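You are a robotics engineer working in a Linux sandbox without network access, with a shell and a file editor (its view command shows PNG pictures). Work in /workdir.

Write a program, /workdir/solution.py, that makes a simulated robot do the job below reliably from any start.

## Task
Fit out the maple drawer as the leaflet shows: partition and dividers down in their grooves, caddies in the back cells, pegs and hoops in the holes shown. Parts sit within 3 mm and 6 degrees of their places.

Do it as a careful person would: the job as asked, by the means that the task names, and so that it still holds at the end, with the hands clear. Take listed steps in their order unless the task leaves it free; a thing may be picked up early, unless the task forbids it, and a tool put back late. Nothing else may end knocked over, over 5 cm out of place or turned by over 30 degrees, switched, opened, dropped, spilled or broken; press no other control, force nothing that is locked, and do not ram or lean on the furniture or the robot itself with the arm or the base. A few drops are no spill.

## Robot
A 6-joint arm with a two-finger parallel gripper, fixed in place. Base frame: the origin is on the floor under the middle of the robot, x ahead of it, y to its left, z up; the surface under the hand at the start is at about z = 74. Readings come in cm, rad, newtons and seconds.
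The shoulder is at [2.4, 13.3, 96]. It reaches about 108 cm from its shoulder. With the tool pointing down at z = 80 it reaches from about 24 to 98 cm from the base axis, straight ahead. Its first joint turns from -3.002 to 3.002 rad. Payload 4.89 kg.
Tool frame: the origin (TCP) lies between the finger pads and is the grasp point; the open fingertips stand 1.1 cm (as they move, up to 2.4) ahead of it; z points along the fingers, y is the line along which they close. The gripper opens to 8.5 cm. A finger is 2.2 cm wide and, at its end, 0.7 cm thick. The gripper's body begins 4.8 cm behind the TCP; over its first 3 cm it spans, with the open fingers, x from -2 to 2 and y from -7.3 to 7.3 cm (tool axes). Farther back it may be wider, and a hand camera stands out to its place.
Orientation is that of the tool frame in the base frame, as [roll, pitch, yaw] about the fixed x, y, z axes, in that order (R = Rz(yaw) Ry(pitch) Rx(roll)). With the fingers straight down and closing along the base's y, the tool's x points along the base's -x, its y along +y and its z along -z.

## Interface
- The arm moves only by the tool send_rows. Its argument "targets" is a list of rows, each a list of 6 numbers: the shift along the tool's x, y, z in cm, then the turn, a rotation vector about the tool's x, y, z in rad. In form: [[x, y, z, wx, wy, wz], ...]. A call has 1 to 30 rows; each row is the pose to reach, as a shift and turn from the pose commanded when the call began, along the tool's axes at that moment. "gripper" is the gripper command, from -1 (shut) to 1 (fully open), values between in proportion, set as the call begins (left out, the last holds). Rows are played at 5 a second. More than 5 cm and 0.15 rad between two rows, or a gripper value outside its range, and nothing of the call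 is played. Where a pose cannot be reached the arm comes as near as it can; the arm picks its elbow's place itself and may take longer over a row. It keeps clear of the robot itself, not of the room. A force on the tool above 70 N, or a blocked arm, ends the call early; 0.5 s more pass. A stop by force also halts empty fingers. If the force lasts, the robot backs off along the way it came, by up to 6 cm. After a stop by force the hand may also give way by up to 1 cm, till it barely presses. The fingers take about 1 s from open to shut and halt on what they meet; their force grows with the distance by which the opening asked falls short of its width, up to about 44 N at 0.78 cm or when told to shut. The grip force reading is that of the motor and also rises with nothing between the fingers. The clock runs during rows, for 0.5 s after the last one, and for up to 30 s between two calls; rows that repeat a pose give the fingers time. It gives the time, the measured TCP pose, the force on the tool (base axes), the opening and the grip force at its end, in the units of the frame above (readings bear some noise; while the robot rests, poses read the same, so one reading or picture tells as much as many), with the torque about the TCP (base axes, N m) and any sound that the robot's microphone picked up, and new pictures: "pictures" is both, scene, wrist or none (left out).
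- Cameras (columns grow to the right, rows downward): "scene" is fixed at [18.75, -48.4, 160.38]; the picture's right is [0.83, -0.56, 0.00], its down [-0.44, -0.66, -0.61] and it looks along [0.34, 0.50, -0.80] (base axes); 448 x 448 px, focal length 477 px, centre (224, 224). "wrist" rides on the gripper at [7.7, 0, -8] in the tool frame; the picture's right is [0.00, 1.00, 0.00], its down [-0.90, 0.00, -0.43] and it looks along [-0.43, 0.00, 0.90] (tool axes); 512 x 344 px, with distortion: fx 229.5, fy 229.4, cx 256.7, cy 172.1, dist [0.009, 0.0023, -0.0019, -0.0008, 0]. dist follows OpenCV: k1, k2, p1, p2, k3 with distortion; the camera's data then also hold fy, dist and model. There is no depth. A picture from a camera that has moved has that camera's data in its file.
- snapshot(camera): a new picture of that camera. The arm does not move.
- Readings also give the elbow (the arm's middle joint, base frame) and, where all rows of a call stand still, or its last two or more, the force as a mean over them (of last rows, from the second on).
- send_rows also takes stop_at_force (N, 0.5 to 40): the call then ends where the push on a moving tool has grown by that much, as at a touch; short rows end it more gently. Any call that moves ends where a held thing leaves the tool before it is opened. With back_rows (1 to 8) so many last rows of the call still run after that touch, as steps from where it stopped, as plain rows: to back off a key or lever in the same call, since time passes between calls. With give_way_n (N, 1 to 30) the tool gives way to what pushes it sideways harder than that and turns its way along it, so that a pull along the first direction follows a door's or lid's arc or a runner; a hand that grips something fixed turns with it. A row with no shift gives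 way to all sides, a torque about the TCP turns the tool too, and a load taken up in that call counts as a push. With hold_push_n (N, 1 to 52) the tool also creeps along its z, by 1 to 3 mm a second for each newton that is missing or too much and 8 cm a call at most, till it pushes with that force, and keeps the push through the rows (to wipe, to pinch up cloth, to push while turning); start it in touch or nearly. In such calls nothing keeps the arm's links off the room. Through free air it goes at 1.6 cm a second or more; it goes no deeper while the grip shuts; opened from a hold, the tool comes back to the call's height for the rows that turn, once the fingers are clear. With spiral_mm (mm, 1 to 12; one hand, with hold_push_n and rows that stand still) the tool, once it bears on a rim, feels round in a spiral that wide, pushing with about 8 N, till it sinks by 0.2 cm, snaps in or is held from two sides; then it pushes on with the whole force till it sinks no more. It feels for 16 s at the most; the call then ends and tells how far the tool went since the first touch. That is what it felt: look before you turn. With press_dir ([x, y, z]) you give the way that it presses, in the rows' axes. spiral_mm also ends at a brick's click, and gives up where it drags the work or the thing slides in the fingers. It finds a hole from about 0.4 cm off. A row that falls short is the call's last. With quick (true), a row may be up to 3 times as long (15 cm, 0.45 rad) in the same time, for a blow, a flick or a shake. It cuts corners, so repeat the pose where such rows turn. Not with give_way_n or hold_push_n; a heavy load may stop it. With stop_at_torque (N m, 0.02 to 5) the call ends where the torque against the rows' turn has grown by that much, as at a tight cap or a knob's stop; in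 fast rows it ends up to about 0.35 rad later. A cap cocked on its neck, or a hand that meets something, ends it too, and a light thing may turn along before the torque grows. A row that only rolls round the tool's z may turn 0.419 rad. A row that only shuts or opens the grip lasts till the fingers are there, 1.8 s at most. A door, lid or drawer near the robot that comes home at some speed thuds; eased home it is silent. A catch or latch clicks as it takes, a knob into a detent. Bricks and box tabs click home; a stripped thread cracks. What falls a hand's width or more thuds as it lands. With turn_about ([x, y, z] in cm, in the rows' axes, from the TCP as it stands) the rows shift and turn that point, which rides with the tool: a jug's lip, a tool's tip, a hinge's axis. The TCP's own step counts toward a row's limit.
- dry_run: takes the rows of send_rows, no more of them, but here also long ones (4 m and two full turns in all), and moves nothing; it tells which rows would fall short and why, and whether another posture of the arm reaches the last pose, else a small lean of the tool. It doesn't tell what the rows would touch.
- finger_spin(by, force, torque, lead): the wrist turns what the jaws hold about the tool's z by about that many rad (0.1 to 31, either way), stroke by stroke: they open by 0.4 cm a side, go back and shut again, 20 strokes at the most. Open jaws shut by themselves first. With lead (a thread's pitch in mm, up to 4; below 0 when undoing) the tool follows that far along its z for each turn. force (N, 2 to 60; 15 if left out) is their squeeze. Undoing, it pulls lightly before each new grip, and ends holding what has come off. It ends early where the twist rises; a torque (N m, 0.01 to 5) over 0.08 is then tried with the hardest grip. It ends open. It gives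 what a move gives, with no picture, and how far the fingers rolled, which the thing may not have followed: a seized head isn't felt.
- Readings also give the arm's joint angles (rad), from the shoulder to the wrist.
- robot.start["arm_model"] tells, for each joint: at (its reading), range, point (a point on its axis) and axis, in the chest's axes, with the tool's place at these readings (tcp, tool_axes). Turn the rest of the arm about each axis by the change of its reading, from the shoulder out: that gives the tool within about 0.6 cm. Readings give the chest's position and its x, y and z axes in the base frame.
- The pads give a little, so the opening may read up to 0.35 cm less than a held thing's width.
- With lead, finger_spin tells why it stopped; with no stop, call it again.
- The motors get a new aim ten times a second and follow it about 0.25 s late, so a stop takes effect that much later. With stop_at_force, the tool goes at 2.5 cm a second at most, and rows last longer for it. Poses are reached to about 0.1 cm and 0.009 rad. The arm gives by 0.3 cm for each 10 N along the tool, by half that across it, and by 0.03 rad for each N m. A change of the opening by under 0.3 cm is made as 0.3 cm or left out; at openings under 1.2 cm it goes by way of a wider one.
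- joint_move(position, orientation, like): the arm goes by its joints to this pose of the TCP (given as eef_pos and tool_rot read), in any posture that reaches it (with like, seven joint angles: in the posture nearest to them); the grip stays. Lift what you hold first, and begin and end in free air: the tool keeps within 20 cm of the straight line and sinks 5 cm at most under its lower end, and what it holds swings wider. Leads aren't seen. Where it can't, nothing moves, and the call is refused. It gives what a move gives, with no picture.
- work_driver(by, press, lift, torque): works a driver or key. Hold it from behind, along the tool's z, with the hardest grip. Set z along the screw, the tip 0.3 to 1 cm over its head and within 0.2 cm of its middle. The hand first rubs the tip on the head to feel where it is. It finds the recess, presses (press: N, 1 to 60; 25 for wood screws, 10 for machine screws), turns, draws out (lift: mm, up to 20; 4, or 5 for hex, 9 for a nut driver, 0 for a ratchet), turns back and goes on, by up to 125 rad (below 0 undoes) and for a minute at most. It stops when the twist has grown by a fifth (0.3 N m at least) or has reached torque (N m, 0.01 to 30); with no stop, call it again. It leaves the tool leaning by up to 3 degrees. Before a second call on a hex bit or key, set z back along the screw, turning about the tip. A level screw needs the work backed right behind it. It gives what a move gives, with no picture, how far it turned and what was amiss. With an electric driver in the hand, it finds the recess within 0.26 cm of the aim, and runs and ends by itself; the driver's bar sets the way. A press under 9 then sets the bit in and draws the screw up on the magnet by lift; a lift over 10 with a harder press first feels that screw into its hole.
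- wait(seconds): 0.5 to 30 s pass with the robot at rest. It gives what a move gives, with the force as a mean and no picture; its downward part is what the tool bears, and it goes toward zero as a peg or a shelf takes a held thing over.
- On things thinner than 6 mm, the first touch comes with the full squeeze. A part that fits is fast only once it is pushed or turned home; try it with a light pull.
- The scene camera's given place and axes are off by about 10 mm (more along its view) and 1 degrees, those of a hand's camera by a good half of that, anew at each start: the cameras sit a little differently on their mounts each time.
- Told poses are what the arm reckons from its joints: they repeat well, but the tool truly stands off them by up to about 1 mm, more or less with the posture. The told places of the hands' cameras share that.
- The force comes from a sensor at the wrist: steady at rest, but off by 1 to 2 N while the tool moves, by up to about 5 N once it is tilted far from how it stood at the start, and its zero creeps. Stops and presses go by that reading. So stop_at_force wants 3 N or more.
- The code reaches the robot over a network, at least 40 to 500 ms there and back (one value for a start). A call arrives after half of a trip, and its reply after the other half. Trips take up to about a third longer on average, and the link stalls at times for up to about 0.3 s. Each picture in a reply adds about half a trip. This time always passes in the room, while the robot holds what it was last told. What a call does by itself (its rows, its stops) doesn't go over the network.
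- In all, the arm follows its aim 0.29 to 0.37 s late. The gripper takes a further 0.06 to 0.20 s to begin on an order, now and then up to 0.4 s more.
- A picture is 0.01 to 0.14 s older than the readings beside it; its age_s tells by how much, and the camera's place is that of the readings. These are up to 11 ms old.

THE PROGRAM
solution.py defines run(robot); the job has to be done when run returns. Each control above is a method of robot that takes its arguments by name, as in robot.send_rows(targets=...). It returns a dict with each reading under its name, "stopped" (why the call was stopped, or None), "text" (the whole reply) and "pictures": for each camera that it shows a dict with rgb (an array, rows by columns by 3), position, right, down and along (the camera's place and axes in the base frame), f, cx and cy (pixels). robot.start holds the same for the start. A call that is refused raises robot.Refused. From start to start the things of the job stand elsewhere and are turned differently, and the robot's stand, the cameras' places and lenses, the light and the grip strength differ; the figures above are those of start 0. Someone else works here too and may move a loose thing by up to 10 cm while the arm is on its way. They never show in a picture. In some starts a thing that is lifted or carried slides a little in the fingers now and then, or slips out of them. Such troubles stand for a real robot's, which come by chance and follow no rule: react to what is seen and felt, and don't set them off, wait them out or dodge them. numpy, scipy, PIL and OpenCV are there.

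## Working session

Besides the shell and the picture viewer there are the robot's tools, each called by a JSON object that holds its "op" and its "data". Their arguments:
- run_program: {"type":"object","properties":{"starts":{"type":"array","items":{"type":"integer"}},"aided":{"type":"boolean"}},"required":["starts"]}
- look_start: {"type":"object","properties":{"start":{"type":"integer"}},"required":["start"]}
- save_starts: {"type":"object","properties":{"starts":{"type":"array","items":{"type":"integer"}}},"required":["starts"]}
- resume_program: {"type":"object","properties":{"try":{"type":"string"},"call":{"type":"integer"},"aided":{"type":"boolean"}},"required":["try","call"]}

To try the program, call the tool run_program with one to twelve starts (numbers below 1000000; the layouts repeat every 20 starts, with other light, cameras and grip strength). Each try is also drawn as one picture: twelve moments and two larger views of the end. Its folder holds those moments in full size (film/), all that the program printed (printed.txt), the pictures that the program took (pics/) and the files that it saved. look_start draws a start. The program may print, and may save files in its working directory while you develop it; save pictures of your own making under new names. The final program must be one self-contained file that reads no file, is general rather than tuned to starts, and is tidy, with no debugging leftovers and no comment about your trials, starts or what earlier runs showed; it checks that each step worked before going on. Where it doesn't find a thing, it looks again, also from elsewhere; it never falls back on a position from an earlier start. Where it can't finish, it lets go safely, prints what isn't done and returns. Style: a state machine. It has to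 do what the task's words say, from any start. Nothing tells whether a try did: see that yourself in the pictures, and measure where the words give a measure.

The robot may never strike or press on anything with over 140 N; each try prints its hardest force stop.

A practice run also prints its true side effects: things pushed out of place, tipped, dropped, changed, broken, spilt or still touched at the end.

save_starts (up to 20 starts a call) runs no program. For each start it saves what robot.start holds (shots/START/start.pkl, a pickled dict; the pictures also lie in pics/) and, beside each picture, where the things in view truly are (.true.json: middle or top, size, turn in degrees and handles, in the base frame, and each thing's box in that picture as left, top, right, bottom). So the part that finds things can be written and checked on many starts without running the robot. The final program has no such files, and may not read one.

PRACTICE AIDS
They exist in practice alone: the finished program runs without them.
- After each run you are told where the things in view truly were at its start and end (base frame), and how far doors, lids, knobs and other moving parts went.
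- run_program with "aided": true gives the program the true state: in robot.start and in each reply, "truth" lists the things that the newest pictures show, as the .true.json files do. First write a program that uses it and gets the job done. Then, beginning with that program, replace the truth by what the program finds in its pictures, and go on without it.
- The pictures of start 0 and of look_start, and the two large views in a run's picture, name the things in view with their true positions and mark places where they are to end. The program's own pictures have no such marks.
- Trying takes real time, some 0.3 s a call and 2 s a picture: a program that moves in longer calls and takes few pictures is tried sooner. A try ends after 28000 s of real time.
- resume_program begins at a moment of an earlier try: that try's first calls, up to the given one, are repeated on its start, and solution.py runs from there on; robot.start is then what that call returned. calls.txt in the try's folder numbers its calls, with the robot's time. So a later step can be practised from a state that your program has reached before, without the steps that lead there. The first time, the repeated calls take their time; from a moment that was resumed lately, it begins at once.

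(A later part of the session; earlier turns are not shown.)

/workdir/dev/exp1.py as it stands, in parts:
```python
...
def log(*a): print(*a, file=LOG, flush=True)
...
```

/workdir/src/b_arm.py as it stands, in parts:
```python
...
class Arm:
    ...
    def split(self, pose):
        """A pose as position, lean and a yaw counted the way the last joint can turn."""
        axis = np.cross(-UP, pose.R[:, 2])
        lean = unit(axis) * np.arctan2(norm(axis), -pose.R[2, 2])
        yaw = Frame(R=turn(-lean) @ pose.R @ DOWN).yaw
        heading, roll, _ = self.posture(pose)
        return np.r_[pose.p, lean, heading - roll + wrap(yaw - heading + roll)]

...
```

{"op": "run_program", "data": {"starts": [30,31,32,33,34,35,36,37,38,39,28,29], "aided": true}}

```text
start 30: the program ran to its end; ended at 687 s after 240 calls; force stops 0; side effects: none; picture: runs/008_start30/film.png
truly, at the start (base frame, cm): maple drawer box middle [56.6, 10.0, 78.3], turned -90.0 degrees; grooved partition middle [57.5, 36.1, 77.8], turned 0.0 degrees; long divider middle [57.5, 40.3, 77.6], turned 0.0 degrees; cross divider middle [57.5, 48.7, 77.6], turned 0.0 degrees; long divider middle [57.5, 44.5, 77.6], turned 0.0 degrees; cross divider middle [57.5, 52.9, 77.6], turned 0.0 degrees; plate peg middle [47.3, -41.3, 77.7], turned -63.0 degrees; plate peg middle [78.5, -1.1, 77.7], turned -115.0 degrees; plate peg middle [80.4, -27.0, 77.7], turned -55.0 degrees; plate peg middle [78.8, -10.2, 77.7], turned 153.0 degrees; lid hoop middle [61.0, -24.0, 79.1], turned -90.0 degrees; lid hoop middle [66.0, -24.0, 79.1], turned -90.0 degrees; lid hoop middle [71.0, -24.0, 79.1], turned -90.0 degrees; lift-out caddy middle [45.2, -16.5, 77.7], turned -90.0 degrees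; lift-out caddy middle [42.9, -26.6, 77.7], turned -105.0 degrees; lift-out caddy middle [60.1, -43.9, 77.7], turned -65.0 degrees
truly, at the end (base frame, cm): maple drawer box middle [56.6, 9.9, 78.3], turned -90.0 degrees; grooved partition middle [58.3, 9.5, 78.2], turned 0.0 degrees; long divider middle [60.2, 12.9, 78.9], turned 0.0 degrees; cross divider middle [56.4, 19.3, 79.5], turned 88.0 degrees; long divider middle [59.1, 18.5, 78.8], turned 0.0 degrees; cross divider middle [50.1, 20.0, 79.7], turned 82.0 degrees; plate peg middle [56.5, 6.3, 79.0], turned 45.0 degrees; plate peg middle [74.9, 6.8, 75.0], turned 158.0 degrees; plate peg middle [62.5, -12.1, 75.0], turned 87.0 degrees; plate peg middle [53.7, 2.7, 77.3], turned 174.0 degrees; lid hoop middle [68.8, 0.2, 80.3], turned 89.0 degrees; lid hoop middle [64.5, -0.1, 79.8], turned 90.0 degrees; lid hoop middle [60.6, -0.1, 79.8], turned 90.0 degrees; lift-out caddy middle [64.4, 26.4, 80.3], turned 0.0 degrees; lift-out caddy middle [42.5, -32.2, 77.7], turned -109.0 degrees; lift-out caddy middle [68.5, 27.7, 84.9], turned -66.0 degrees

start 31: the program ran to its end; ended at 590 s after 225 calls; force stops 0; side effects: none; picture: runs/008_start31/film.png
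truly, at the start (base frame, cm): maple drawer box middle [60.8, 4.7, 78.3], turned -90.0 degrees; grooved partition middle [62.5, 31.1, 77.8], turned 0.0 degrees; long divider middle [62.5, 35.3, 77.6], turned 0.0 degrees; cross divider middle [62.5, 43.7, 77.6], turned 0.0 degrees; long divider middle [62.5, 39.5, 77.6], turned 0.0 degrees; cross divider middle [62.5, 47.9, 77.6], turned 0.0 degrees; plate peg middle [53.3, -48.0, 77.7], turned -179.0 degrees; plate peg middle [91.6, -27.0, 77.7], turned 52.0 degrees; plate peg middle [56.4, -43.4, 77.7], turned 103.0 degrees; plate peg middle [70.9, -44.2, 77.7], turned 106.0 degrees; lid hoop middle [66.0, -29.0, 79.1], turned -90.0 degrees; lid hoop middle [71.0, -29.0, 79.1], turned -90.0 degrees; lid hoop middle [76.0, -29.0, 79.1], turned -90.0 degrees; lift-out caddy middle [50.0, -22.1, 77.7], turned -81.0 degrees; lift-out caddy middle [48.0, -30.5, 77.7], turned 75.0 degrees; lift-out caddy middle [45.8, -40.2, 77.7], turned 147.0 degrees
truly, at the end (base frame, cm): maple drawer box middle [60.9, 4.7, 78.3], turned -90.0 degrees; grooved partition middle [62.8, 4.3, 78.2], turned 0.0 degrees; long divider middle [62.9, 11.1, 78.0], turned 0.0 degrees; cross divider middle [67.3, 14.3, 78.0], turned 90.0 degrees; long divider middle [62.9, 17.5, 78.0], turned 0.0 degrees; cross divider middle [58.5, 14.3, 78.0], turned 90.0 degrees; plate peg middle [60.7, 1.1, 79.0], turned -9.0 degrees; plate peg middle [91.6, -27.0, 77.7], turned 52.0 degrees; plate peg middle [60.7, -7.5, 79.0], turned -88.0 degrees; plate peg middle [52.7, 1.2, 79.0], turned -165.0 degrees; lid hoop middle [72.7, -5.5, 79.8], turned 89.0 degrees; lid hoop middle [68.7, -5.4, 79.8], turned 90.0 degrees; lid hoop middle [64.7, -5.4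, 79.8], turned 90.0 degrees; lift-out caddy middle [71.7, 20.8, 78.9], turned -91.0 degrees; lift-out caddy middle [71.6, 14.4, 78.9], turned 89.0 degrees; lift-out caddy middle [71.4, 7.8, 78.9], turned 89.0 degrees

start 32: the program ran to its end; ended at 648 s after 258 calls; force stops 0; side effects: none; picture: runs/008_start32/film.png
truly, at the start (base frame, cm): maple drawer box middle [59.6, 20.7, 78.3], turned -89.0 degrees; grooved partition middle [62.5, 46.1, 77.8], turned 0.0 degrees; long divider middle [62.5, 50.3, 77.6], turned 0.0 degrees; cross divider middle [62.5, 58.7, 77.6], turned 0.0 degrees; long divider middle [62.5, 54.5, 77.6], turned 0.0 degrees; cross divider middle [62.5, 62.9, 77.6], turned 0.0 degrees; plate peg middle [44.8, -5.5, 77.7], turned 86.0 degrees; plate peg middle [84.5, -14.2, 77.7], turned 34.0 degrees; plate peg middle [56.0, -16.0, 77.7], turned -169.0 degrees; plate peg middle [63.0, -28.7, 77.7], turned 20.0 degrees; lid hoop middle [66.0, -14.0, 79.1], turned -90.0 degrees; lid hoop middle [71.0, -14.0, 79.1], turned -90.0 degrees; lid hoop middle [76.0, -14.0, 79.1], turned -90.0 degrees; lift-out caddy middle [52.4, -7.4, 77.7], turned -86.0 degrees; lift-out caddy middle [47.2, -21.9, 77.7], turned 101.0 degrees; lift-out caddy middle [54.8, -33.4, 77.7], turned -149.0 degrees
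truly, at the end (base frame, cm): maple drawer box middle [57.8, 17.4, 78.3], turned -81.0 degrees; grooved partition middle [59.6, 17.2, 78.2], turned 9.0 degrees; long divider middle [58.6, 24.1, 78.0], turned 9.0 degrees; cross divider middle [62.1, 27.6, 83.0], turned 102.0 degrees; long divider middle [57.1, 30.3, 81.1], turned 10.0 degrees; cross divider middle [54.5, 46.0, 76.8], turned 25.0 degrees; plate peg middle [53.2, 21.4, 76.2], turned 101.0 degrees; plate peg middle [51.0, 8.3, 79.0], turned 114.0 degrees; plate peg middle [59.0, 9.5, 79.0], turned -82.0 degrees; plate peg middle [49.9, 17.6, 78.9], turned 111.0 degrees; lid hoop middle [68.4, 15.1, 79.5], turned 96.0 degrees; lid hoop middle [68.3, 13.9, 79.2], turned 106.0 degrees; lid hoop middle [63.4, 13.0, 80.1], turned 100.0 degrees; lift-out caddy middle [76.9, 53.3, 77.6], turned 112.0 degrees; lift-out caddy middle [81.0, 23.9, 76.6], turned 46.0 degrees; lift-out caddy middle [69.4, 37.7, 85.1], turned 93.0 degrees

start 33: the program ran to its end; ended at 662 s after 224 calls; force stops 0; side effects: none; picture: runs/008_start33/film.png
truly, at the start (base frame, cm): maple drawer box middle [64.7, 10.1, 78.3], turned -92.0 degrees; grooved partition middle [67.5, 36.1, 77.8], turned 0.0 degrees; long divider middle [67.5, 40.3, 77.6], turned 0.0 degrees; cross divider middle [67.5, 48.7, 77.6], turned 0.0 degrees; long divider middle [67.5, 44.5, 77.6], turned 0.0 degrees; cross divider middle [67.5, 52.9, 77.6], turned 0.0 degrees; plate peg middle [52.4, -34.0, 77.7], turned 161.0 degrees; plate peg middle [57.3, -33.9, 77.7], turned 57.0 degrees; plate peg middle [52.1, -38.8, 77.7], turned 133.0 degrees; plate peg middle [61.4, -43.1, 77.7], turned 38.0 degrees; lid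 hoop middle [71.0, -24.0, 79.1], turned -90.0 degrees; lid hoop middle [76.0, -24.0, 79.1], turned -90.0 degrees; lid hoop middle [81.0, -24.0, 79.1], turned -90.0 degrees; lift-out caddy middle [55.0, -17.5, 77.7], turned -95.0 degrees; lift-out caddy middle [55.2, -24.8, 77.7], turned -90.0 degrees; lift-out caddy middle [86.8, -38.2, 77.7], turned 138.0 degrees
truly, at the end (base frame, cm): maple drawer box middle [64.5, 10.7, 78.3], turned -92.0 degrees; grooved partition middle [66.6, 13.9, 81.2], turned 15.0 degrees; long divider middle [67.8, 20.4, 78.9], turned 3.0 degrees; cross divider middle [66.1, 23.9, 80.5], turned 64.0 degrees; long divider middle [67.6, 26.0, 78.8], turned 3.0 degrees; cross divider middle [57.1, 21.7, 79.0], turned 88.0 degrees; plate peg middle [64.1, -1.5, 79.0], turned -60.0 degrees; plate peg middle [56.3, 7.3, 79.0], turned 101.0 degrees; plate peg middle [64.3, 7.1, 79.0], turned -89.0 degrees; plate peg middle [56.1, -1.3, 79.0], turned 142.0 degrees; lid hoop middle [76.1, 0.3, 79.8], turned 88.0 degrees; lid hoop middle [78.8, -24.8, 79.5], turned -104.0 degrees; lid hoop middle [82.1, -24.0, 79.1], turned -90.0 degrees; lift-out caddy middle [75.1, 12.3, 79.4], turned -93.0 degrees; lift-out caddy middle [75.2, 17.7, 89.4], turned -167.0 degrees; lift-out caddy middle [86.8, -38.2, 77.7], turned 138.0 degrees

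start 34: the program ran to its end; ended at 623 s after 249 calls; force stops 0; side effects: none; picture: runs/008_start34/film.png
truly, at the start (base frame, cm): maple drawer box middle [61.5, 14.7, 78.3], turned -87.0 degrees; grooved partition middle [67.5, 41.1, 77.8], turned 0.0 degrees; long divider middle [67.5, 45.3, 77.6], turned 0.0 degrees; cross divider middle [67.5, 53.7, 77.6], turned 0.0 degrees; long divider middle [67.5, 49.5, 77.6], turned 0.0 degrees; cross divider middle [67.5, 57.9, 77.6], turned 0.0 degrees; plate peg middle [49.9, -20.5, 77.7], turned -124.0 degrees; plate peg middle [57.7, -19.7, 77.7], turned 123.0 degrees; plate peg middle [58.8, -15.3, 77.7], turned 83.0 degrees; plate peg middle [54.8, -14.9, 77.7], turned -41.0 degrees; lid hoop middle [71.0, -19.0, 79.1], turned -90.0 degrees; lid hoop middle [76.0, -19.0, 79.1], turned -90.0 degrees; lid hoop middle [81.0, -19.0, 79.1], turned -90.0 degrees; lift-out caddy middle [53.5, -39.9, 77.7], turned -151.0 degrees; lift-out caddy middle [64.2, -36.1, 77.7], turned 33.0 degrees; lift-out caddy middle [53.3, -27.8, 77.7], turned 0.0 degrees
truly, at the end (base frame, cm): maple drawer box middle [61.5, 14.8, 78.3], turned -87.0 degrees; grooved partition middle [63.6, 14.4, 78.2], turned 3.0 degrees; long divider middle [62.6, 25.5, 77.1], turned 31.0 degrees; cross divider middle [67.4, 53.7, 77.6], turned 0.0 degrees; long divider middle [62.9, 30.9, 81.3], turned 18.0 degrees; cross divider middle [59.1, 26.3, 82.0], turned 109.0 degrees; plate peg middle [61.6, 11.1, 79.0], turned -34.0 degrees; plate peg middle [53.6, 10.8, 79.0], turned -77.0 degrees; plate peg middle [53.9, 2.2, 79.0], turned 140.0 degrees; plate peg middle [61.9, 2.6, 79.0], turned 13.0 degrees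; lid hoop middle [73.6, 5.6, 80.3], turned 91.0 degrees; lid hoop middle [69.8, 5.0, 79.8], turned 93.0 degrees; lid hoop middle [65.8, 4.9, 79.8], turned 92.0 degrees; lift-out caddy middle [71.8, 24.7, 77.9], turned 92.0 degrees; lift-out caddy middle [71.1, 30.3, 83.1], turned -72.0 degrees; lift-out caddy middle [72.1, 18.1, 78.9], turned -87.0 degrees

start 35: the program ran to its end; ended at 596 s after 218 calls; force stops 0; side effects: none; picture: runs/008_start35/film.png
truly, at the start (base frame, cm): maple drawer box middle [61.0, 20.1, 78.3], turned -86.0 degrees; grooved partition middle [62.5, 46.1, 77.8], turned 0.0 degrees; long divider middle [62.5, 50.3, 77.6], turned 0.0 degrees; cross divider middle [62.5, 58.7, 77.6], turned 0.0 degrees; long divider middle [62.5, 54.5, 77.6], turned 0.0 degrees; cross divider middle [62.5, 62.9, 77.6], turned 0.0 degrees; plate peg middle [49.4, -28.4, 77.7], turned 84.0 degrees; plate peg middle [82.0, -5.7, 77.7], turned -4.0 degrees; plate peg middle [56.8, -13.4, 77.7], turned 123.0 degrees; plate peg middle [66.7, -27.5, 75.0], turned 151.0 degrees; lid hoop middle [66.0, -14.0, 79.1], turned -90.0 degrees; lid hoop middle [71.0, -14.0, 79.1], turned -90.0 degrees; lid hoop middle [76.0, -14.0, 79.1], turned -90.0 degrees; lift-out caddy middle [89.9, -6.4, 77.7], turned 15.0 degrees; lift-out caddy middle [46.3, -14.4, 77.7], turned -90.0 degrees; lift-out caddy middle [68.0, -33.2, 77.7], turned -53.0 degrees
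truly, at the end (base frame, cm): maple drawer box middle [61.0, 20.1, 78.3], turned -86.0 degrees; grooved partition middle [63.0, 19.8, 78.2], turned 4.0 degrees; long divider middle [62.5, 26.6, 78.0], turned 4.0 degrees; cross divider middle [66.7, 30.1, 78.0], turned 94.0 degrees; long divider middle [62.1, 33.0, 78.0], turned 4.0 degrees; cross divider middle [57.9, 29.5, 78.0], turned 94.0 degrees; plate peg middle [61.1, 16.5, 79.0], turned -179.0 degrees; plate peg middle [53.8, 7.4, 79.0], turned 60.0 degrees; plate peg middle [61.7, 7.9, 79.0], turned -158.0 degrees; plate peg middle [66.7, -27.5, 75.0], turned 151.0 degrees; lid hoop middle [73.5, 10.8, 79.8], turned 94.0 degrees; lid hoop middle [69.5, 10.6, 79.8], turned 94.0 degrees; lid hoop middle [65.6, 10.3, 79.8], turned 94.0 degrees; lift-out caddy middle [70.5, 36.8, 78.9], turned -87.0 degrees; lift-out caddy middle [71.4, 23.8, 78.9], turned -87.0 degrees; lift-out caddy middle [71.0, 30.4, 78.9], turned -87.0 degrees

start 36: the program ran to its end; ended at 646 s after 230 calls; force stops 0; side effects: none; picture: runs/008_start36/film.png
truly, at the start (base frame, cm): maple drawer box middle [56.9, 5.0, 78.3], turned -92.0 degrees; grooved partition middle [57.5, 31.1, 77.8], turned 0.0 degrees; long divider middle [57.5, 35.3, 77.6], turned 0.0 degrees; cross divider middle [57.5, 43.7, 77.6], turned 0.0 degrees; long divider middle [57.5, 39.5, 77.6], turned 0.0 degrees; cross divider middle [57.5, 47.9, 77.6], turned 0.0 degrees; plate peg middle [36.7, -10.4, 77.7], turned -41.0 degrees; plate peg middle [84.9, -24.9, 77.7], turned -84.0 degrees; plate peg middle [76.5, 2.4, 77.7], turned -109.0 degrees; plate peg middle [78.8, -19.5, 77.7], turned 5.0 degrees; lid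 hoop middle [61.0, -29.0, 79.1], turned -90.0 degrees; lid hoop middle [66.0, -29.0, 79.1], turned -90.0 degrees; lid hoop middle [71.0, -29.0, 79.1], turned -90.0 degrees; lift-out caddy middle [44.1, -23.0, 77.7], turned -86.0 degrees; lift-out caddy middle [45.2, -31.8, 77.7], turned 73.0 degrees; lift-out caddy middle [48.5, -41.8, 77.7], turned -118.0 degrees
truly, at the end (base frame, cm): maple drawer box middle [56.9, 5.0, 78.3], turned -92.0 degrees; grooved partition middle [58.7, 4.4, 78.2], turned -2.0 degrees; long divider middle [58.9, 11.3, 78.0], turned -2.0 degrees; cross divider middle [57.5, 43.7, 77.6], turned 0.0 degrees; long divider middle [59.2, 17.7, 78.0], turned -2.0 degrees; cross divider middle [54.7, 14.6, 78.0], turned 88.0 degrees; plate peg middle [56.6, 1.3, 79.0], turned 47.0 degrees; plate peg middle [48.3, -7.0, 79.0], turned -13.0 degrees; plate peg middle [56.3, -7.2, 79.0], turned -56.0 degrees; plate peg middle [48.7, 1.6, 79.0], turned 75.0 degrees; lid hoop middle [68.3, -5.6, 79.8], turned 88.0 degrees; lid hoop middle [64.3, -5.3, 79.8], turned 88.0 degrees; lid hoop middle [60.4, -5.2, 79.8], turned 88.0 degrees; lift-out caddy middle [67.5, 7.6, 78.9], turned -92.0 degrees; lift-out caddy middle [67.8, 14.3, 78.9], turned 88.0 degrees; lift-out caddy middle [68.2, 20.8, 78.9], turned -92.0 degrees

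start 37: the program ran to its end; ended at 603 s after 241 calls; force stops 0; side effects: none; picture: runs/008_start37/film.png
truly, at the start (base frame, cm): maple drawer box middle [53.2, 9.9, 78.3], turned -91.0 degrees; grooved partition middle [52.5, 36.1, 77.8], turned 0.0 degrees; long divider middle [52.5, 40.3, 77.6], turned 0.0 degrees; cross divider middle [52.5, 48.7, 77.6], turned 0.0 degrees; long divider middle [52.5, 44.5, 77.6], turned 0.0 degrees; cross divider middle [52.5, 52.9, 77.6], turned 0.0 degrees; plate peg middle [73.8, -23.3, 77.7], turned -75.0 degrees; plate peg middle [36.8, -15.6, 77.7], turned -174.0 degrees; plate peg middle [42.0, -15.1, 77.7], turned 166.0 degrees; plate peg middle [46.8, -18.6, 77.7], turned 38.0 degrees; lid hoop middle [56.0, -24.0, 79.1], turned -90.0 degrees; lid hoop middle [61.0, -24.0, 79.1], turned -90.0 degrees; lid hoop middle [66.0, -24.0, 79.1], turned -90.0 degrees; lift-out caddy middle [38.1, -34.2, 77.7], turned -73.0 degrees; lift-out caddy middle [37.4, -24.7, 77.7], turned -108.0 degrees; lift-out caddy middle [60.9, -41.1, 77.7], turned -124.0 degrees
truly, at the end (base frame, cm): maple drawer box middle [53.1, 9.9, 78.3], turned -91.0 degrees; grooved partition middle [54.8, 9.5, 78.2], turned -1.0 degrees; long divider middle [55.8, 14.7, 78.8], turned -10.0 degrees; cross divider middle [59.3, 19.0, 82.4], turned 88.0 degrees; long divider middle [55.1, 22.7, 78.0], turned -1.0 degrees; cross divider middle [50.7, 19.8, 80.5], turned 88.0 degrees; plate peg middle [44.8, -2.1, 79.0], turned -1.0 degrees; plate peg middle [53.0, 6.3, 79.0], turned -135.0 degrees; plate peg middle [52.8, -2.3, 79.0], turned -156.0 degrees; plate peg middle [45.0, 6.5, 79.0], turned 119.0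 degrees; lid hoop middle [63.9, -0.4, 79.1], turned 89.0 degrees; lid hoop middle [60.9, -0.1, 80.6], turned 90.0 degrees; lid hoop middle [56.8, -0.2, 79.8], turned 89.0 degrees; lift-out caddy middle [65.2, 26.0, 79.8], turned 88.0 degrees; lift-out caddy middle [63.2, -0.3, 80.0], turned -90.0 degrees; lift-out caddy middle [63.5, 20.2, 82.5], turned -91.0 degrees

start 38: the program ran to its end; ended at 753 s after 258 calls; force stops 1, the hardest at 70 N; side effects: none; picture: runs/008_start38/film.png
truly, at the start (base frame, cm): maple drawer box middle [71.6, 5.0, 78.3], turned -90.0 degrees; grooved partition middle [72.5, 31.1, 77.8], turned 0.0 degrees; long divider middle [72.5, 35.3, 77.6], turned 0.0 degrees; cross divider middle [72.5, 43.7, 77.6], turned 0.0 degrees; long divider middle [72.5, 39.5, 77.6], turned 0.0 degrees; cross divider middle [72.5, 47.9, 77.6], turned 0.0 degrees; plate peg middle [91.3, 11.8, 77.7], turned 116.0 degrees; plate peg middle [52.3, -9.7, 77.7], turned -150.0 degrees; plate peg middle [72.8, -45.1, 77.7], turned 149.0 degrees; plate peg middle [54.7, -41.3, 77.7], turned 134.0 degrees; lid hoop middle [76.0, -29.0, 79.1], turned -90.0 degrees; lid hoop middle [81.0, -29.0, 79.1], turned -90.0 degrees; lid hoop middle [86.0, -29.0, 79.1], turned -90.0 degrees; lift-out caddy middle [59.2, -21.1, 77.7], turned -85.0 degrees; lift-out caddy middle [60.6, -29.9, 77.7], turned -10.0 degrees; lift-out caddy middle [63.5, -42.8, 77.7], turned -78.0 degrees
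truly, at the end (base frame, cm): maple drawer box middle [73.4, 4.6, 78.3], turned -88.0 degrees; grooved partition middle [75.1, 4.3, 78.2], turned 2.0 degrees; long divider middle [75.2, 11.1, 78.0], turned 2.0 degrees; cross divider middle [77.9, 14.2, 83.5], turned 100.0 degrees; long divider middle [74.3, 17.4, 81.1], turned 3.0 degrees; cross divider middle [66.0, 34.0, 76.8], turned 50.0 degrees; plate peg middle [68.5, 0.3, 78.2], turned 169.0 degrees; plate peg middle [75.4, 2.7, 78.1], turned -93.0 degrees; plate peg middle [64.0, 1.6, 80.0], turned -122.0 degrees; plate peg middle [74.9, -3.3, 77.3], turned -37.0 degrees; lid hoop middle [82.9, -4.1, 77.0], turned 86.0 degrees; lid hoop middle [82.0, -4.9, 78.0], turned 90.0 degrees; lid hoop middle [71.0, -5.7, 77.0], turned 86.0 degrees; lift-out caddy middle [83.7, 15.2, 82.7], turned -87.0 degrees; lift-out caddy middle [90.3, 34.1, 76.9], turned 86.0 degrees; lift-out caddy middle [82.3, 20.4, 82.9], turned -87.0 degrees
  return _methods._mean(a, axis=axis, dtype=dtype,
  ret = ret.dtype.type(ret / rcount)

start 39: the program ran to its end; ended at 787 s after 267 calls; force stops 0; side effects: none; picture: runs/008_start39/film.png
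truly, at the start (base frame, cm): maple drawer box middle [50.5, 10.4, 78.3], turned -90.0 degrees; grooved partition middle [52.5, 36.1, 77.8], turned 0.0 degrees; long divider middle [52.5, 40.3, 77.6], turned 0.0 degrees; cross divider middle [52.5, 48.7, 77.6], turned 0.0 degrees; long divider middle [52.5, 44.5, 77.6], turned 0.0 degrees; cross divider middle [52.5, 52.9, 77.6], turned 0.0 degrees; plate peg middle [72.0, 5.3, 77.7], turned -151.0 degrees; plate peg middle [42.4, -18.6, 77.7], turned 60.0 degrees; plate peg middle [40.0, -24.7, 77.7], turned 149.0 degrees; plate peg middle [34.3, -27.8, 77.7], turned -132.0 degrees; lid hoop middle [56.0, -24.0, 79.1], turned -90.0 degrees; lid hoop middle [61.0, -24.0, 79.1], turned -90.0 degrees; lid hoop middle [66.0, -24.0, 79.1], turned -90.0 degrees; lift-out caddy middle [36.7, -17.0, 77.7], turned 2.0 degrees; lift-out caddy middle [38.8, -34.9, 77.7], turned 93.0 degrees; lift-out caddy middle [58.5, -41.3, 77.7], turned -51.0 degrees
truly, at the end (base frame, cm): maple drawer box middle [51.1, 6.4, 78.3], turned -89.0 degrees; grooved partition middle [52.9, 6.0, 78.2], turned 1.0 degrees; long divider middle [52.1, 15.1, 80.9], turned 3.0 degrees; cross divider middle [57.1, 18.0, 82.7], turned 89.0 degrees; long divider middle [52.0, 17.8, 81.1], turned 9.0 degrees; cross divider middle [49.6, 31.3, 79.5], turned 49.0 degrees; plate peg middle [43.2, -1.7, 79.0], turned -97.0 degrees; plate peg middle [43.2, 7.4, 78.9], turned -145.0 degrees; plate peg middle [51.2, -1.6, 79.0], turned 168.0 degrees; plate peg middle [51.3, 7.8, 78.9], turned 58.0 degrees; lid hoop middle [63.4, 1.4, 79.5], turned 94.0 degrees; lid hoop middle [60.9, 1.3, 79.3], turned 90.0 degrees; lid hoop middle [56.1, 1.3,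 80.0], turned 95.0 degrees; lift-out caddy middle [61.0, 11.4, 78.9], turned -89.0 degrees; lift-out caddy middle [61.4, 23.0, 82.1], turned 102.0 degrees; lift-out caddy middle [70.3, 19.1, 77.6], turned 155.0 degrees

start 28: the program ran to its end; ended at 673 s after 220 calls; force stops 0; side effects: none; picture: runs/008_start28/film.png
truly, at the start (base frame, cm): maple drawer box middle [72.3, 5.0, 78.3], turned 90.0 degrees; grooved partition middle [72.5, 31.1, 77.8], turned 0.0 degrees; long divider middle [72.5, 35.3, 77.6], turned 0.0 degrees; cross divider middle [72.5, 43.7, 77.6], turned 0.0 degrees; long divider middle [72.5, 39.5, 77.6], turned 0.0 degrees; cross divider middle [72.5, 47.9, 77.6], turned 0.0 degrees; plate peg middle [79.2, -43.1, 77.7], turned -72.0 degrees; plate peg middle [92.2, -41.9, 77.7], turned -155.0 degrees; plate peg middle [97.2, -13.5, 77.7], turned -136.0 degrees; plate peg middle [67.8, -45.1, 77.7], turned 171.0 degrees; lid hoop middle [76.0, -29.0, 79.1], turned -90.0 degrees; lid hoop middle [81.0, -29.0, 79.1], turned -90.0 degrees; lid hoop middle [86.0, -29.0, 79.1], turned -90.0 degrees; lift-out caddy middle [59.2, -20.9, 77.7], turned -91.0 degrees; lift-out caddy middle [61.4, -30.3, 77.7], turned 89.0 degrees; lift-out caddy middle [60.8, -38.2, 77.7], turned -92.0 degrees
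truly, at the end (base frame, cm): maple drawer box middle [72.2, 4.6, 78.3], turned 90.0 degrees; grooved partition middle [70.5, 5.1, 78.2], turned -180.0 degrees; long divider middle [70.1, -1.8, 78.0], turned 0.0 degrees; cross divider middle [66.0, -5.0, 80.8], turned -90.0 degrees; long divider middle [71.3, -8.5, 78.8], turned -10.0 degrees; cross divider middle [72.0, -3.9, 81.1], turned -88.0 degrees; plate peg middle [72.2, 16.9, 79.0], turned 14.0 degrees; plate peg middle [92.2, -41.9, 77.7], turned -155.0 degrees; plate peg middle [97.2, -13.5, 77.7], turned -136.0 degrees; plate peg middle [72.2, 8.2, 79.0], turned -97.0 degrees; lid hoop middle [60.2, 14.7, 79.8], turned -90.0 degrees; lid hoop middle [64.2, 14.7, 79.8], turned -90.0 degrees; lid hoop middle [68.2, 14.7, 79.8], turned -90.0 degrees; lift-out caddy middle [61.6, 1.6, 78.9], turned 90.0 degrees; lift-out caddy middle [61.5, -11.6, 80.8], turned -90.0 degrees; lift-out caddy middle [61.4, -5.1, 80.7], turned 90.0 degrees

start 29: the program ran to its end; ended at 497 s after 212 calls; force stops 0; side effects: none; picture: runs/008_start29/film.png
truly, at the start (base frame, cm): maple drawer box middle [60.6, 9.6, 78.3], turned -90.0 degrees; grooved partition middle [62.5, 36.1, 77.8], turned 0.0 degrees; long divider middle [62.5, 40.3, 77.6], turned 0.0 degrees; cross divider middle [62.5, 48.7, 77.6], turned 0.0 degrees; long divider middle [62.5, 44.5, 77.6], turned 0.0 degrees; cross divider middle [62.5, 52.9, 77.6], turned 0.0 degrees; plate peg middle [83.7, -7.1, 77.7], turned 104.0 degrees; plate peg middle [63.4, -41.3, 77.7], turned -73.0 degrees; plate peg middle [58.2, -39.3, 77.7], turned -67.0 degrees; plate peg middle [74.0, -38.5, 75.0], turned -179.0 degrees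; lid hoop middle [66.0, -24.0, 79.1], turned -90.0 degrees; lid hoop middle [71.0, -24.0, 79.1], turned -90.0 degrees; lid hoop middle [76.0, -24.0, 79.1], turned -90.0 degrees; lift-out caddy middle [50.2, -16.5, 77.7], turned -90.0 degrees; lift-out caddy middle [47.9, -29.5, 77.7], turned -61.0 degrees; lift-out caddy middle [49.0, -39.1, 77.7], turned -72.0 degrees
truly, at the end (base frame, cm): maple drawer box middle [60.6, 9.6, 78.3], turned -90.0 degrees; grooved partition middle [62.4, 9.2, 78.2], turned 0.0 degrees; long divider middle [62.5, 16.1, 78.0], turned 0.0 degrees; cross divider middle [67.0, 19.2, 78.0], turned 90.0 degrees; long divider middle [62.6, 22.5, 78.0], turned 0.0 degrees; cross divider middle [58.1, 19.3, 78.0], turned 89.0 degrees; plate peg middle [52.4, -2.6, 79.0], turned 166.0 degrees; plate peg middle [60.4, -2.6, 79.0], turned -6.0 degrees; plate peg middle [60.4, 6.0, 79.0], turned 10.0 degrees; plate peg middle [74.0, -38.5, 75.0], turned -179.0 degrees; lid hoop middle [72.4, -0.6, 79.8], turned 89.0 degrees; lid hoop middle [68.4, -0.5, 79.8], turned 90.0 degrees; lid hoop middle [64.4, -0.5, 79.8], turned 90.0 degrees; lift-out caddy middle [71.2, 25.7, 78.9], turned -90.0 degrees; lift-out caddy middle [71.1, 12.7, 78.9], turned -90.0 degrees; lift-out caddy middle [71.1, 19.2, 78.9], turned -90.0 degrees
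```

```bash
cd /workdir; cat > dev/sum1.py <<'E'
import re,sys,glob,numpy as np
for f in sorted(glob.glob(f'runs/{sys.argv[1]}*/log.txt')):
    print(f.split('/')[1]); cur=None; line=''
    def vec(s): return np.array([float(x) for x in re.search(r'\[([^\]]*)\]',s).group(1).split()])
    for l in list(open(f))+['end']:
        if not l.startswith(' '):
            if line and flag: print('  ',cur,line)
            cur=l.split()[0]; line=''; flag=False; g=None; continue
        l=l.strip()
        if ' held ' in l:
            v=vec(l); tilt=re.search(r'tilt (\S+)',l).group(1); w=re.search(r' w (\S+)',l).group(1); t=l.split()[-1]
            if l.startswith('grasp'): g=v
            if g is None: continue
            if np.abs(v-g).max()>0.17 or int(tilt)>1: line+=f' |{l.split()[0]} d={np.round(v-g,1)} tilt{tilt} w{w} t{t}'; flag=True; g=v
        elif l.startswith('down'):
            if vec(l)[2]>0.25: line+=f' |{l.split()[0]} z={vec(l)[2]}'; flag=True
        elif l.startswith('spiral'): line+=f' |sp {vec(l)}'
        elif any(k in l for k in ('LOST','MOVED','stopped','now')): line+=' |'+l[:150]; flag=True
E
python dev/sum1.py 008_start3[0-4] | cut -c1-420
```

```text
008_start30Traceback (most recent call last):
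  File "/workdir/dev/sum1.py", line 11, in <module>
    v=vec(l); tilt=re.search(r'tilt (\S+)',l).group(1); w=re.search(r' w (\S+)',l).group(1); t=l.split()[-1]
                   ^^^^^^^^^^^^^^^^^^^^^^^^^^^^^^^^
AttributeError: 'NoneType' object has no attribute 'group'
```

```bash
cd /workdir; sed -i "s/if ' held ' in l:/if ' held [' in l:/" dev/sum1.py; python dev/sum1.py '008_start3[0-4]' | cut -c1-380 | sed 's/  */ /g'; ls -l --time-style=full-iso runs/008*/log.txt | cut -c38-
```

```text
008_start30
 long |down z=6.05 |sp [-0.48 -0.14 3.64] |down2 z=3.63
 long |down z=6.06 |down d=[ 0. 0. -0.1] tilt2 w0.8 t127.1 |sp [ 0.17 -0.01 2.95] |down2 z=2.88
 cross |hover d=[0.2 0. 0.2] tilt15 w0.8 t162.1 |down z=5.24 |down d=[-0.1 0. -0.4] tilt5 w0.8 t169.7 |sp [-0.59 0.05 4.84] |down2 z=4.82
 cross |DRAWER MOVED {'name': 'maple drawer box', 'centre': [56.6, 10.1, 78.3], 'size': [43.0, 31.8, 8.6], 'yaw': -90.0, 'tilt': 0, 'foot_top_z': [74.0, 82.6] |down z=5.97 |down d=[-0.1 0.1 -0.1] tilt3 w0.8 t215.9 |sp [-0.06 0.36 3.84] |down2 z=3.83
 caddy |lift d=[-0. 0. 11.2] tilt0 w0.0 t272.6 |LOST at [ 42.91 -26.55 92.98] [] |now [45.2, -16.5, 77.7] -90.0 0 in drawer frame [-13.07 -16.67 1.42] |now [42.5, -32.2, 77.7] -109.0 0 in drawer frame [-15.56 -32.4 1.42] |now [60.1, -43.9, 77.7] -65.0 0 in drawer frame [ 2.19 -43.87 1.42]
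 caddy |DRAWER MOVED {'name': 'maple drawer box', 'centre': [56.6, 9.9, 78.3], 'size': [43.0, 31.8, 8.6], 'yaw': -90.0, 'tilt': 0, 'foot_top_z': [74.0, 82.6]} |down z=6.81 |down d=[-0. 0.1 -0.2] tilt1 w1.22 t306.9 |sp [ 0.2 -0.23 6.78] |down2 z=6.74
 caddy |hover d=[-1.1 0. -0.5] tilt27 w1.22 t354.2 |down z=6.16 |down d=[ 0.8 -0. -1.4] tilt28 w1.15 t361.3 |sp [-0.06 -0.01 5.79] |down2 z=5.79
 hoop |down z=0.89 |sp [-0.02 0.69 0.35] |down2 z=0.35
 hoop |down z=0.87 |sp [-0.15 0.16 -0.08]
 hoop |down z=0.87 |sp [ 0.13 0. -0.07]
 peg |down z=0.84 |sp [ 0.02 -0.1 -0.39]
 peg |lift stopped stopped in row 7: the held thing left the tool; the commanded pose is now the measured one [78.47 -1.06 94.03] 0.0 |stop d=[-0.8 1.1 12.2] tilt20 w0.0 t619.3 |lift d=[-1.3 -9.9 0.1] tilt0 w0.0 t621.0 |LOST at [78.47 -1.07 93.98] [] |now [56.5, 6.3, 79.0] 45.0 0 in drawer frame [-2.08 6.3 2.72] |now [74.9, 6.8, 75.0] 158.0 90 in drawer frame [16.31 7.
 peg |down z=0.92 |sp [ 0.19 -0.09 -0.19]
 peg |carry stopped stopped in row 7: the held thing left the tool; the commanded pose is now the measured one [ 61.15 -11.95 93.97] 0.0 |stop d=[-1.3 -0.5 15. ] tilt90 w0.0 t679.9 |LOST at [ 61.15 -11.95 93.97] [('heard', 'thud')] |now [56.5, 6.3, 79.0] 45.0 0 in drawer frame [-2.08 6.3 2.72] |now [74.9, 6.8, 75.0] 158.0 90 in drawer frame [16.31 7.04 -1.28] |now [62.
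008_start31
 cross |down z=6.01 |down d=[ 0.1 -0. -0.1] tilt3 w0.81 t150.7 |sp [-0.04 0.02 -0.08]
 cross |down z=2.82 |sp [-0.1 -0.11 -0.09]
 caddy |DRAWER MOVED {'name': 'maple drawer box', 'centre': [60.9, 4.7, 78.3], 'size': [43.0, 31.8, 8.6], 'yaw': -90.0, 'tilt': 0, 'foot_top_z': [74.0, 82.6]}
 hoop |down z=0.9 |sp [-0.18 0.03 -0.34]
008_start32
 long |down z=3.03 |down d=[ 0.2 0. -0.2] tilt14 w0.8 t107.8 |sp [-0.17 0.18 2.83] |down2 z=2.83
 cross |down z=6.4 |down d=[ 0.1 0. -0.1] tilt3 w0.8 t148.5 |sp [-0.05 -0.38 4.88] |down2 z=4.87
 cross |hover d=[-3.6 -0. -6.2] tilt53 w0.8 t178.1 |DRAWER MOVED {'name': 'maple drawer box', 'centre': [60.1, 16.4, 78.3], 'size': [43.0, 31.8, 8.6], 'yaw': -87.0, 'tilt': 0, 'foot_top_z': [74.0, 82.6] |down z=6.82 |down d=[-1. 0. -1.4] tilt49 w0.8 t183.9 |sp [-0. 0.51 6.83] |down2 z=6.82
 caddy |hover d=[ 0.1 -1. -0.5] tilt22 w1.66 t224.3 |DRAWER MOVED {'name': 'maple drawer box', 'centre': [60.0, 16.5, 78.3], 'size': [43.0, 31.8, 8.6], 'yaw': -87.0, 'tilt': 0, 'foot_top_z': [74.0, 82.6] |down z=6.39 |down d=[ 0.1 1.1 -0.1] tilt3 w1.15 t230.1 |sp [ 0.1 -0.13 5.68] |down2 z=5.63
 caddy |hover d=[-0.1 0. -1.1] tilt1 w1.15 t269.9 |DRAWER MOVED {'name': 'maple drawer box', 'centre': [57.9, 17.5, 78.3], 'size': [43.0, 31.8, 8.6], 'yaw': -81.0, 'tilt': 0, 'foot_top_z': [74.0, 82.6] |down z=6.64 |down d=[ 0. 0. -2.6] tilt2 w0.96 t275.6 |sp [-0.19 -0.04 6.51] |down2 z=6.53
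 caddy |hover d=[ 0.3 -0. -0.1] tilt6 w1.22 t321.3 |down z=6.4 |down d=[-0.1 0. 0. ] tilt6 w1.22 t327.3 |sp [0.21 0.26 6.23] |down2 z=6.21
 hoop |hover d=[-0.1 -0. 0. ] tilt2 w1.41 t385.6 |down z=1.15 |sp [-0.22 0.82 0.41] |down2 z=0.36
 hoop |hover d=[ 0. -0.1 0. ] tilt2 w1.44 t425.7 |down z=1.15 |down d=[-0. 0.1 0. ] tilt2 w1.44 t431.5 |sp [-0.07 0.78 0.47] |down2 z=0.33
 hoop |hover d=[-0.1 -0.1 0.1] tilt3 w1.41 t466.9 |down z=1.18 |down d=[ 0. 0. -0.1] tilt2 w1.41 t472.7 |sp [-0.13 0.92 0.32] |down2 z=0.31
 peg |hover d=[ 0. -0. -1.5] tilt3 w1.95 t512.0 |down z=0.51 |down d=[-0. 0. -2.8] tilt1 w1.95 t518.1 |sp [0.16 0.78 0.5 ] |down2 z=0.5
 peg |DRAWER MOVED {'name': 'maple drawer box', 'centre': [57.9, 17.4, 78.3], 'size': [43.0, 31.8, 8.6], 'yaw': -81.0, 'tilt': 0, 'foot_top_z': [74.0, 82.6] |down z=0.87 |sp [-0.02 0.03 -0.12]
 peg |hover d=[ 0. -0.1 -1.6] tilt2 w1.95 t580.0 |down z=0.5 |down d=[-0.1 0.1 -2.7] tilt1 w1.95 t586.1 |sp [0.13 0.8 0.52] |down2 z=0.51
 peg |DRAWER MOVED {'name': 'maple drawer box', 'centre': [57.8, 17.4, 78.3], 'size': [43.0, 31.8, 8.6], 'yaw': -81.0, 'tilt': 0, 'foot_top_z': [74.0, 82.6] |down z=0.9 |sp [-0.24 -0.08 -0.23]
008_start33
 partition |down z=6.25 |down d=[ 0. -0. 0.] tilt2 w1.22 t56.9 |sp [ 0.03 -0.25 3.06] |down2 z=3.0
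 long |DRAWER MOVED {'name': 'maple drawer box', 'centre': [64.7, 10.0, 78.3], 'size': [43.0, 31.8, 8.6], 'yaw': -92.0, 'tilt': 0, 'foot_top_z': [74.0, 82.6] |down z=6.21 |down d=[-0.1 -0. -0. ] tilt2 w0.8 t100.8 |sp [0.02 0.05 3.11] |down2 z=3.09
 long |down z=6.29 |sp [0.14 0.1 3.15] |down2 z=3.12
 cross |hover d=[-0.1 -0. -0.5] tilt0 w0.8 t172.4 |down z=5.9 |down d=[-0.3 -0. -2.6] tilt1 w0.8 t179.5 |sp [ 0.36 -0.09 6.02] |down2 z=5.9
 cross |hover d=[ 0.2 -0. 0.7] tilt3 w0.8 t224.8 |down z=7.14 |down d=[-0.1 -0. -1.2] tilt3 w0.8 t231.8 |sp [-0.17 1.2 6.95] |down2 z=6.96
 caddy |hover d=[-0.6 0. -0.2] tilt14 w1.25 t285.0 |down z=4.12 |down d=[-0.1 0. 0. ] tilt15 w1.22 t293.1 |sp [-0.07 0.14 0.38] |down2 z=0.37
 caddy |hover d=[-1.2 0. -3.1] tilt83 w1.22 t344.2 |DRAWER MOVED {'name': 'maple drawer box', 'centre': [64.5, 10.7, 78.3], 'size': [43.0, 31.8, 8.6], 'yaw': -92.0, 'tilt': 0, 'foot_top_z': [74.0, 82.6] |down z=6.61 |down d=[-0.8 -0. -1.5] tilt93 w1.18 t351.4 |sp [0.44 0.1 6.45] |down2 z=6.48
 hoop |down z=1.05 |sp [-0.1 0.43 0.46] |down2 z=0.46
 hoop |lift stopped stopped in row 6: the held thing left the tool; the commanded pose is now the measured one [ 76. -24.04 94.88] 0.0 |stop d=[-0.8 2.7 10.8] tilt20 w0.0 t454.0 |lift d=[-0. -0. 0.1] tilt20 w0.0 t455.7 |LOST at [ 76.01 -24.03 95.02] [] |now [76.1, 0.3, 79.8] 88.0 0 in drawer frame [ 9.92 -0.24 3.63] |now [78.7, -24.8, 79.5] -103.0 20 in drawer frame
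 hoop |MOVED {'name': 'lid hoop', 'centre': [81.0, -24.0, 79.1], 'size': [14.4, 1.5, 8.9], 'yaw': -90.0, 'tilt': 0, 'foot_top_z': [74.6, 83.5]} {'name': 'lid |approach stopped stopped in row 3: the force on the tool changed by as much as was asked; the commanded pose now lies on the row's line, as far along |grasp d=[0. 0. 0.] tilt16 w0.0 t478.0 |lift d=[-0.9 -3.3 8.4] til
 peg |down z=0.92 |sp [ 0.02 -0.01 -0.23]
008_start34
 long |down z=5.77 |down d=[ 0. 0.1 -0.1] tilt3 w0.81 t78.9 |sp [ 0.06 -0.31 2.91] |down2 z=2.91
 long |down z=6.21 |down d=[ 0. -0. 0.] tilt2 w0.81 t123.2 |sp [-0.35 0.14 2.95] |down2 z=2.92
 cross |lift stopped stopped in row 5: the held thing left the tool; the commanded pose is now the measured one [66.18 53.71 89.11] 0.0 |stop d=[0.1 0. 8.8] tilt0 w0.0 t154.3 |lift d=[0. 0. 1.4] tilt0 w0.0 t155.4 |LOST at [66.19 53.71 90.52] [] |now [67.4, 53.7, 77.6] 0.0 0 in drawer frame [ 5.14 48.78 1.37] |now [67.5, 57.9, 77.6] 0.0 0 in drawer frame [ 5.38 52.98 1.3
 cross |DRAWER MOVED {'name': 'maple drawer box', 'centre': [61.5, 14.8, 78.3], 'size': [43.0, 31.8, 8.6], 'yaw': -87.0, 'tilt': 0, 'foot_top_z': [74.0, 82.6] |down z=5.71 |down d=[-0. 0.1 -0. ] tilt3 w0.81 t182.2 |sp [ 0.1 -0.33 5.25] |down2 z=5.25
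 caddy |hover d=[-1. -0.1 -0.3] tilt17 w1.2 t259.9 |down z=4.61 |down d=[-0.1 0. -0. ] tilt18 w1.2 t266.4 |sp [-0.22 2. 0.32]
 caddy |hover d=[-0.6 -0. -0. ] tilt8 w1.2 t304.4 |down z=6.45 |down d=[ 0. 0. -0.1] tilt8 w1.2 t311.0 |sp [-0.27 0.08 4.17] |down2 z=4.17
 hoop |down z=0.98 |sp [-0.1 0.75 0.39] |down2 z=0.39
 hoop |down z=0.97 |sp [ 0.1 0.09 -0.05]
 hoop |down z=1.0 |sp [-0.05 0.14 -0.22]
 peg |down z=0.82 |sp [ 0.11 0.02 -0.22]
 peg |down z=0.94 |sp [ 0.26 -0.16 -0.24]
2-28 18:08:31.188540077 +0000 runs/008_start28/log.txt
2-28 17:58:58.632515927 +0000 runs/008_start29/log.txt
2-28 18:12:30.716550180 +0000 runs/008_start30/log.txt
2-28 18:03:09.848526523 +0000 runs/008_start31/log.txt
2-28 18:12:56.348551261 +0000 runs/008_start32/log.txt
2-28 18:09:44.636543175 +0000 runs/008_start33/log.txt
2-28 18:08:49.100540832 +0000 runs/008_start34/log.txt
2-28 18:00:14.492519127 +0000 runs/008_start35/log.txt
2-28 18:05:41.640532925 +0000 runs/008_start36/log.txt
2-28 18:08:04.592538955 +0000 runs/008_start37/log.txt
2-28 18:17:27.828562711 +0000 runs/008_start38/log.txt
2-28 18:20:19.644569958 +0000 runs/008_start39/log.txt
```

```bash
cd /workdir; python dev/sum1.py '008_start*[5-9]' | grep -E '^008|left the|partition|long|MOVED \{.name.: .[lp]' | sed 's/  */ /g; s/DRAWER MOVED[^|]*/DM /; s/; the commanded pose is now the measured one//' | cut -c1-330; for s in 30 33 34 37; do echo $s; head -26 runs/008_start$s/log.txt | grep -E 'drawer|mount|hover|settled|down \[|^[a-z]' | cut -c1-120| sed 's/stopped.*//; s/  */ /g'; done
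```

```text
008_start28
 partition |down z=6.08 |sp [ 0.05 -0.19 0.07]
 long |DM |down z=2.22 |sp [-0.31 -0.34 0.01]
 long |DM |down z=6.16 |sp [-0.04 -0.1 3.17] |down2 z=3.17
008_start29
008_start35
008_start36
 cross |lift stopped stopped in row 5: the held thing left the tool [56.21 43.72 88.64] 0.0 |stop d=[ 0. -0. 8.2] tilt0 w0.0 t138.3 |lift d=[ 0. -0. 1.9] tilt0 w0.0 t139.9 |LOST at [56.23 43.73 90.5 ] [] |now [57.5, 43.7, 77.6] 0.0 0 in drawer frame [-2.52 48.82 1.37] |now [57.5, 47.9, 77.6] 0.0 0 in drawer frame [-2.67 53.01 1.
008_start37
 long |down z=5.86 |down d=[ 0. 0.1 -0. ] tilt4 w0.81 t80.3 |sp [-0.18 0.07 2.93] |down2 z=2.86
 long |DM 
008_start38
 long |lift d=[0. 0.1 0.3] tilt0 w0.81 t74.1 |down z=0.33 |sp [0.34 0.04 0.2 ]
 long |DM |down z=6.16 |sp [ 0.15 -0.03 3.05] |down2 z=3.05
008_start39
 long |down z=5.42 |down d=[ 0. -0. 0.] tilt4 w0.81 t97.8 |sp [0.01 0.17 2.91] |down2 z=2.89
 long |DM |down z=6.02 |down d=[ 0.1 -0. 0. ] tilt3 w0.81 t142.0 |sp [ 0.24 -0.61 2.78] |down2 z=2.78
30
 drawer [58.51 0.03 76.28] -0.0149 [24, 24, 24, 24, 24] 0.067
mount [ 0.54 0.69 -0.04 0.18 0.01 0.72]
partition
 hover held [-0.06 -0.01 2.97] yaw 0.4 tilt 0 w 1.22 F [-0.26 -0.14 -2.04] T [0.02, -0.07, 0.01] t 49.7
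 settled [-0.04 0.03 -0.03 7. 1.98 4.68] F [-0.38 -0.46 -1.54]
 down [ 0.05 -0.03 -0.01] 
long
 hover held [ 0.03 -0.06 2.81] yaw -0.4 tilt 0 w 0.8 F [-0.38 -0.83 -1.38] T [0.12, -0.07, 0.0] t 83.1
 settled [-0.02 0.06 -0.08 -0. -0. 2.85] F [ 0.09 -0.05 -1.07]
 down [-0. -0.07 6.05] 
long
 hover held [-0.03 -0.01 2.85] yaw -0.4 tilt 0 w 0.8 F [-0.18 -0.32 -1.94] T [0.05, -0.02, 0.0] t 119.8
 settled [0. 0.05 0.03 1. 2. 0.85] F [-0.52 -0.29 -0.8 ]
 down [ 0.06 -0.04 6.06] 
33
 drawer [66.22 0.01 76.17] -0.0246 [24, 24, 24, 23, 24] 0.1
mount [ 0.52 0.39 -0.13 0.25 0.4 -1.25]
partition
 hover held [-0.06 -0.02 2.93] yaw 0.2 tilt 0 w 1.22 F [ 0.49 -0.67 -1.08] T [0.03, 0.11, 0.0] t 49.7
 settled [0.03 0.02 0. 2.19 2. 2.39] F [ 0.1 -0.47 -1.51]
 down [0.06 0.04 6.25] 
long
 hover held [0.04 0.04 2.8 ] yaw 0.1 tilt 0 w 0.8 F [ 0.36 -0.66 -0.72] T [0.08, 0.03, 0.0] t 93.5
 DRAWER MOVED {'name': 'maple drawer box', 'centre': [64.7, 10.0, 78.3], 'size': [43.0, 31.8, 8.6], 'yaw': -92.0, 'tilt
 settled [ 0.03 -0.02 -0.01 -7.18 -1.99 3.39] F [ 0.05 -0.48 -1.18]
 down [0.02 0.06 6.21] 
long
34
 drawer [63.89 4.77 76.23] 0.0335 [24, 24, 24, 23, 24] 0.081
mount [ 0.49 0.25 -0.96 0.18 0.3 0.52]
partition
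 hover held [0.11 0.02 3.03] yaw 0.0 tilt 1 w 1.2 F [ 0.12 -0.1 -0.91] T [0.0, -0.04, 0.01] t 43.9
 settled [-0.01 -0.04 0.02 -0.01 1.01 -3.51] F [-0.13 0.09 -0.91]
 down [0.04 0.05 0.07] 
long
 hover held [ 0.06 -0.01 2.74] yaw -0.3 tilt 0 w 0.81 F [ 0.17 -0.12 -0.84] T [0.04, -0.01, 0.01] t 72.9
 settled [ 0.02 0.03 -0.06 -2.18 -7. 1.49] F [ 0.19 0.02 -0.69]
 down [-0.11 -0.03 5.77] 
long
 hover held [-0. 0. 2.76] yaw 0.3 tilt 1 w 0.81 F [ 0.39 0.02 -0.67] T [-0.04, 0.05, 0.01] t 117.3
 settled [ 0.02 0. 0. -4. -5. -0.34] F [-0.06 -0.03 -0.77]
 down [-0.01 -0.02 6.21] 
37
 drawer [54.92 -0.29 76.2 ] -0.0249 [24, 24, 24, 24, 24] 0.066
mount [-0.06 -0.27 0.64 -0.06 -0.15 0.44]
partition
 hover held [0.02 0.02 3. ] yaw 0.3 tilt 0 w 1.21 F [-0.08 -0.08 -1.43] T [-0.04, -0.05, 0.01] t 44.9
 settled [ 0. -0.02 0.03 0.98 -7. 6.67] F [-0.22 -0.08 -1.85]
 down [0.05 0.04 0.09] 
long
 hover held [0.05 0.07 2.8 ] yaw -0.2 tilt 1 w 0.81 F [-0.34 -0.54 -0.79] T [0.01, -0.07, 0.01] t 74.2
 settled [ 0.01 -0.01 0.07 -1.21 6. -3.33] F [ 0.07 0.14 -0.64]
 down [0.06 0.04 5.86] 
long
 hover held [ 0.05 -0.01 2.85] yaw 0.3 tilt 0 w 0.81 F [ 0. -0.11 -1.64] T [-0.01, 0.01, 0.0] t 123.4
 DRAWER MOVED {'name': 'maple drawer box', 'centre': [53.2, 9.8, 78.3], 'size': [43.0, 31.8, 8.6], 'yaw': -91.0, 'tilt'
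 settled [-0.02 -0.01 -0.02 0. -4. -0.14] F [-0.09 -0.04 -1.1 ]
```

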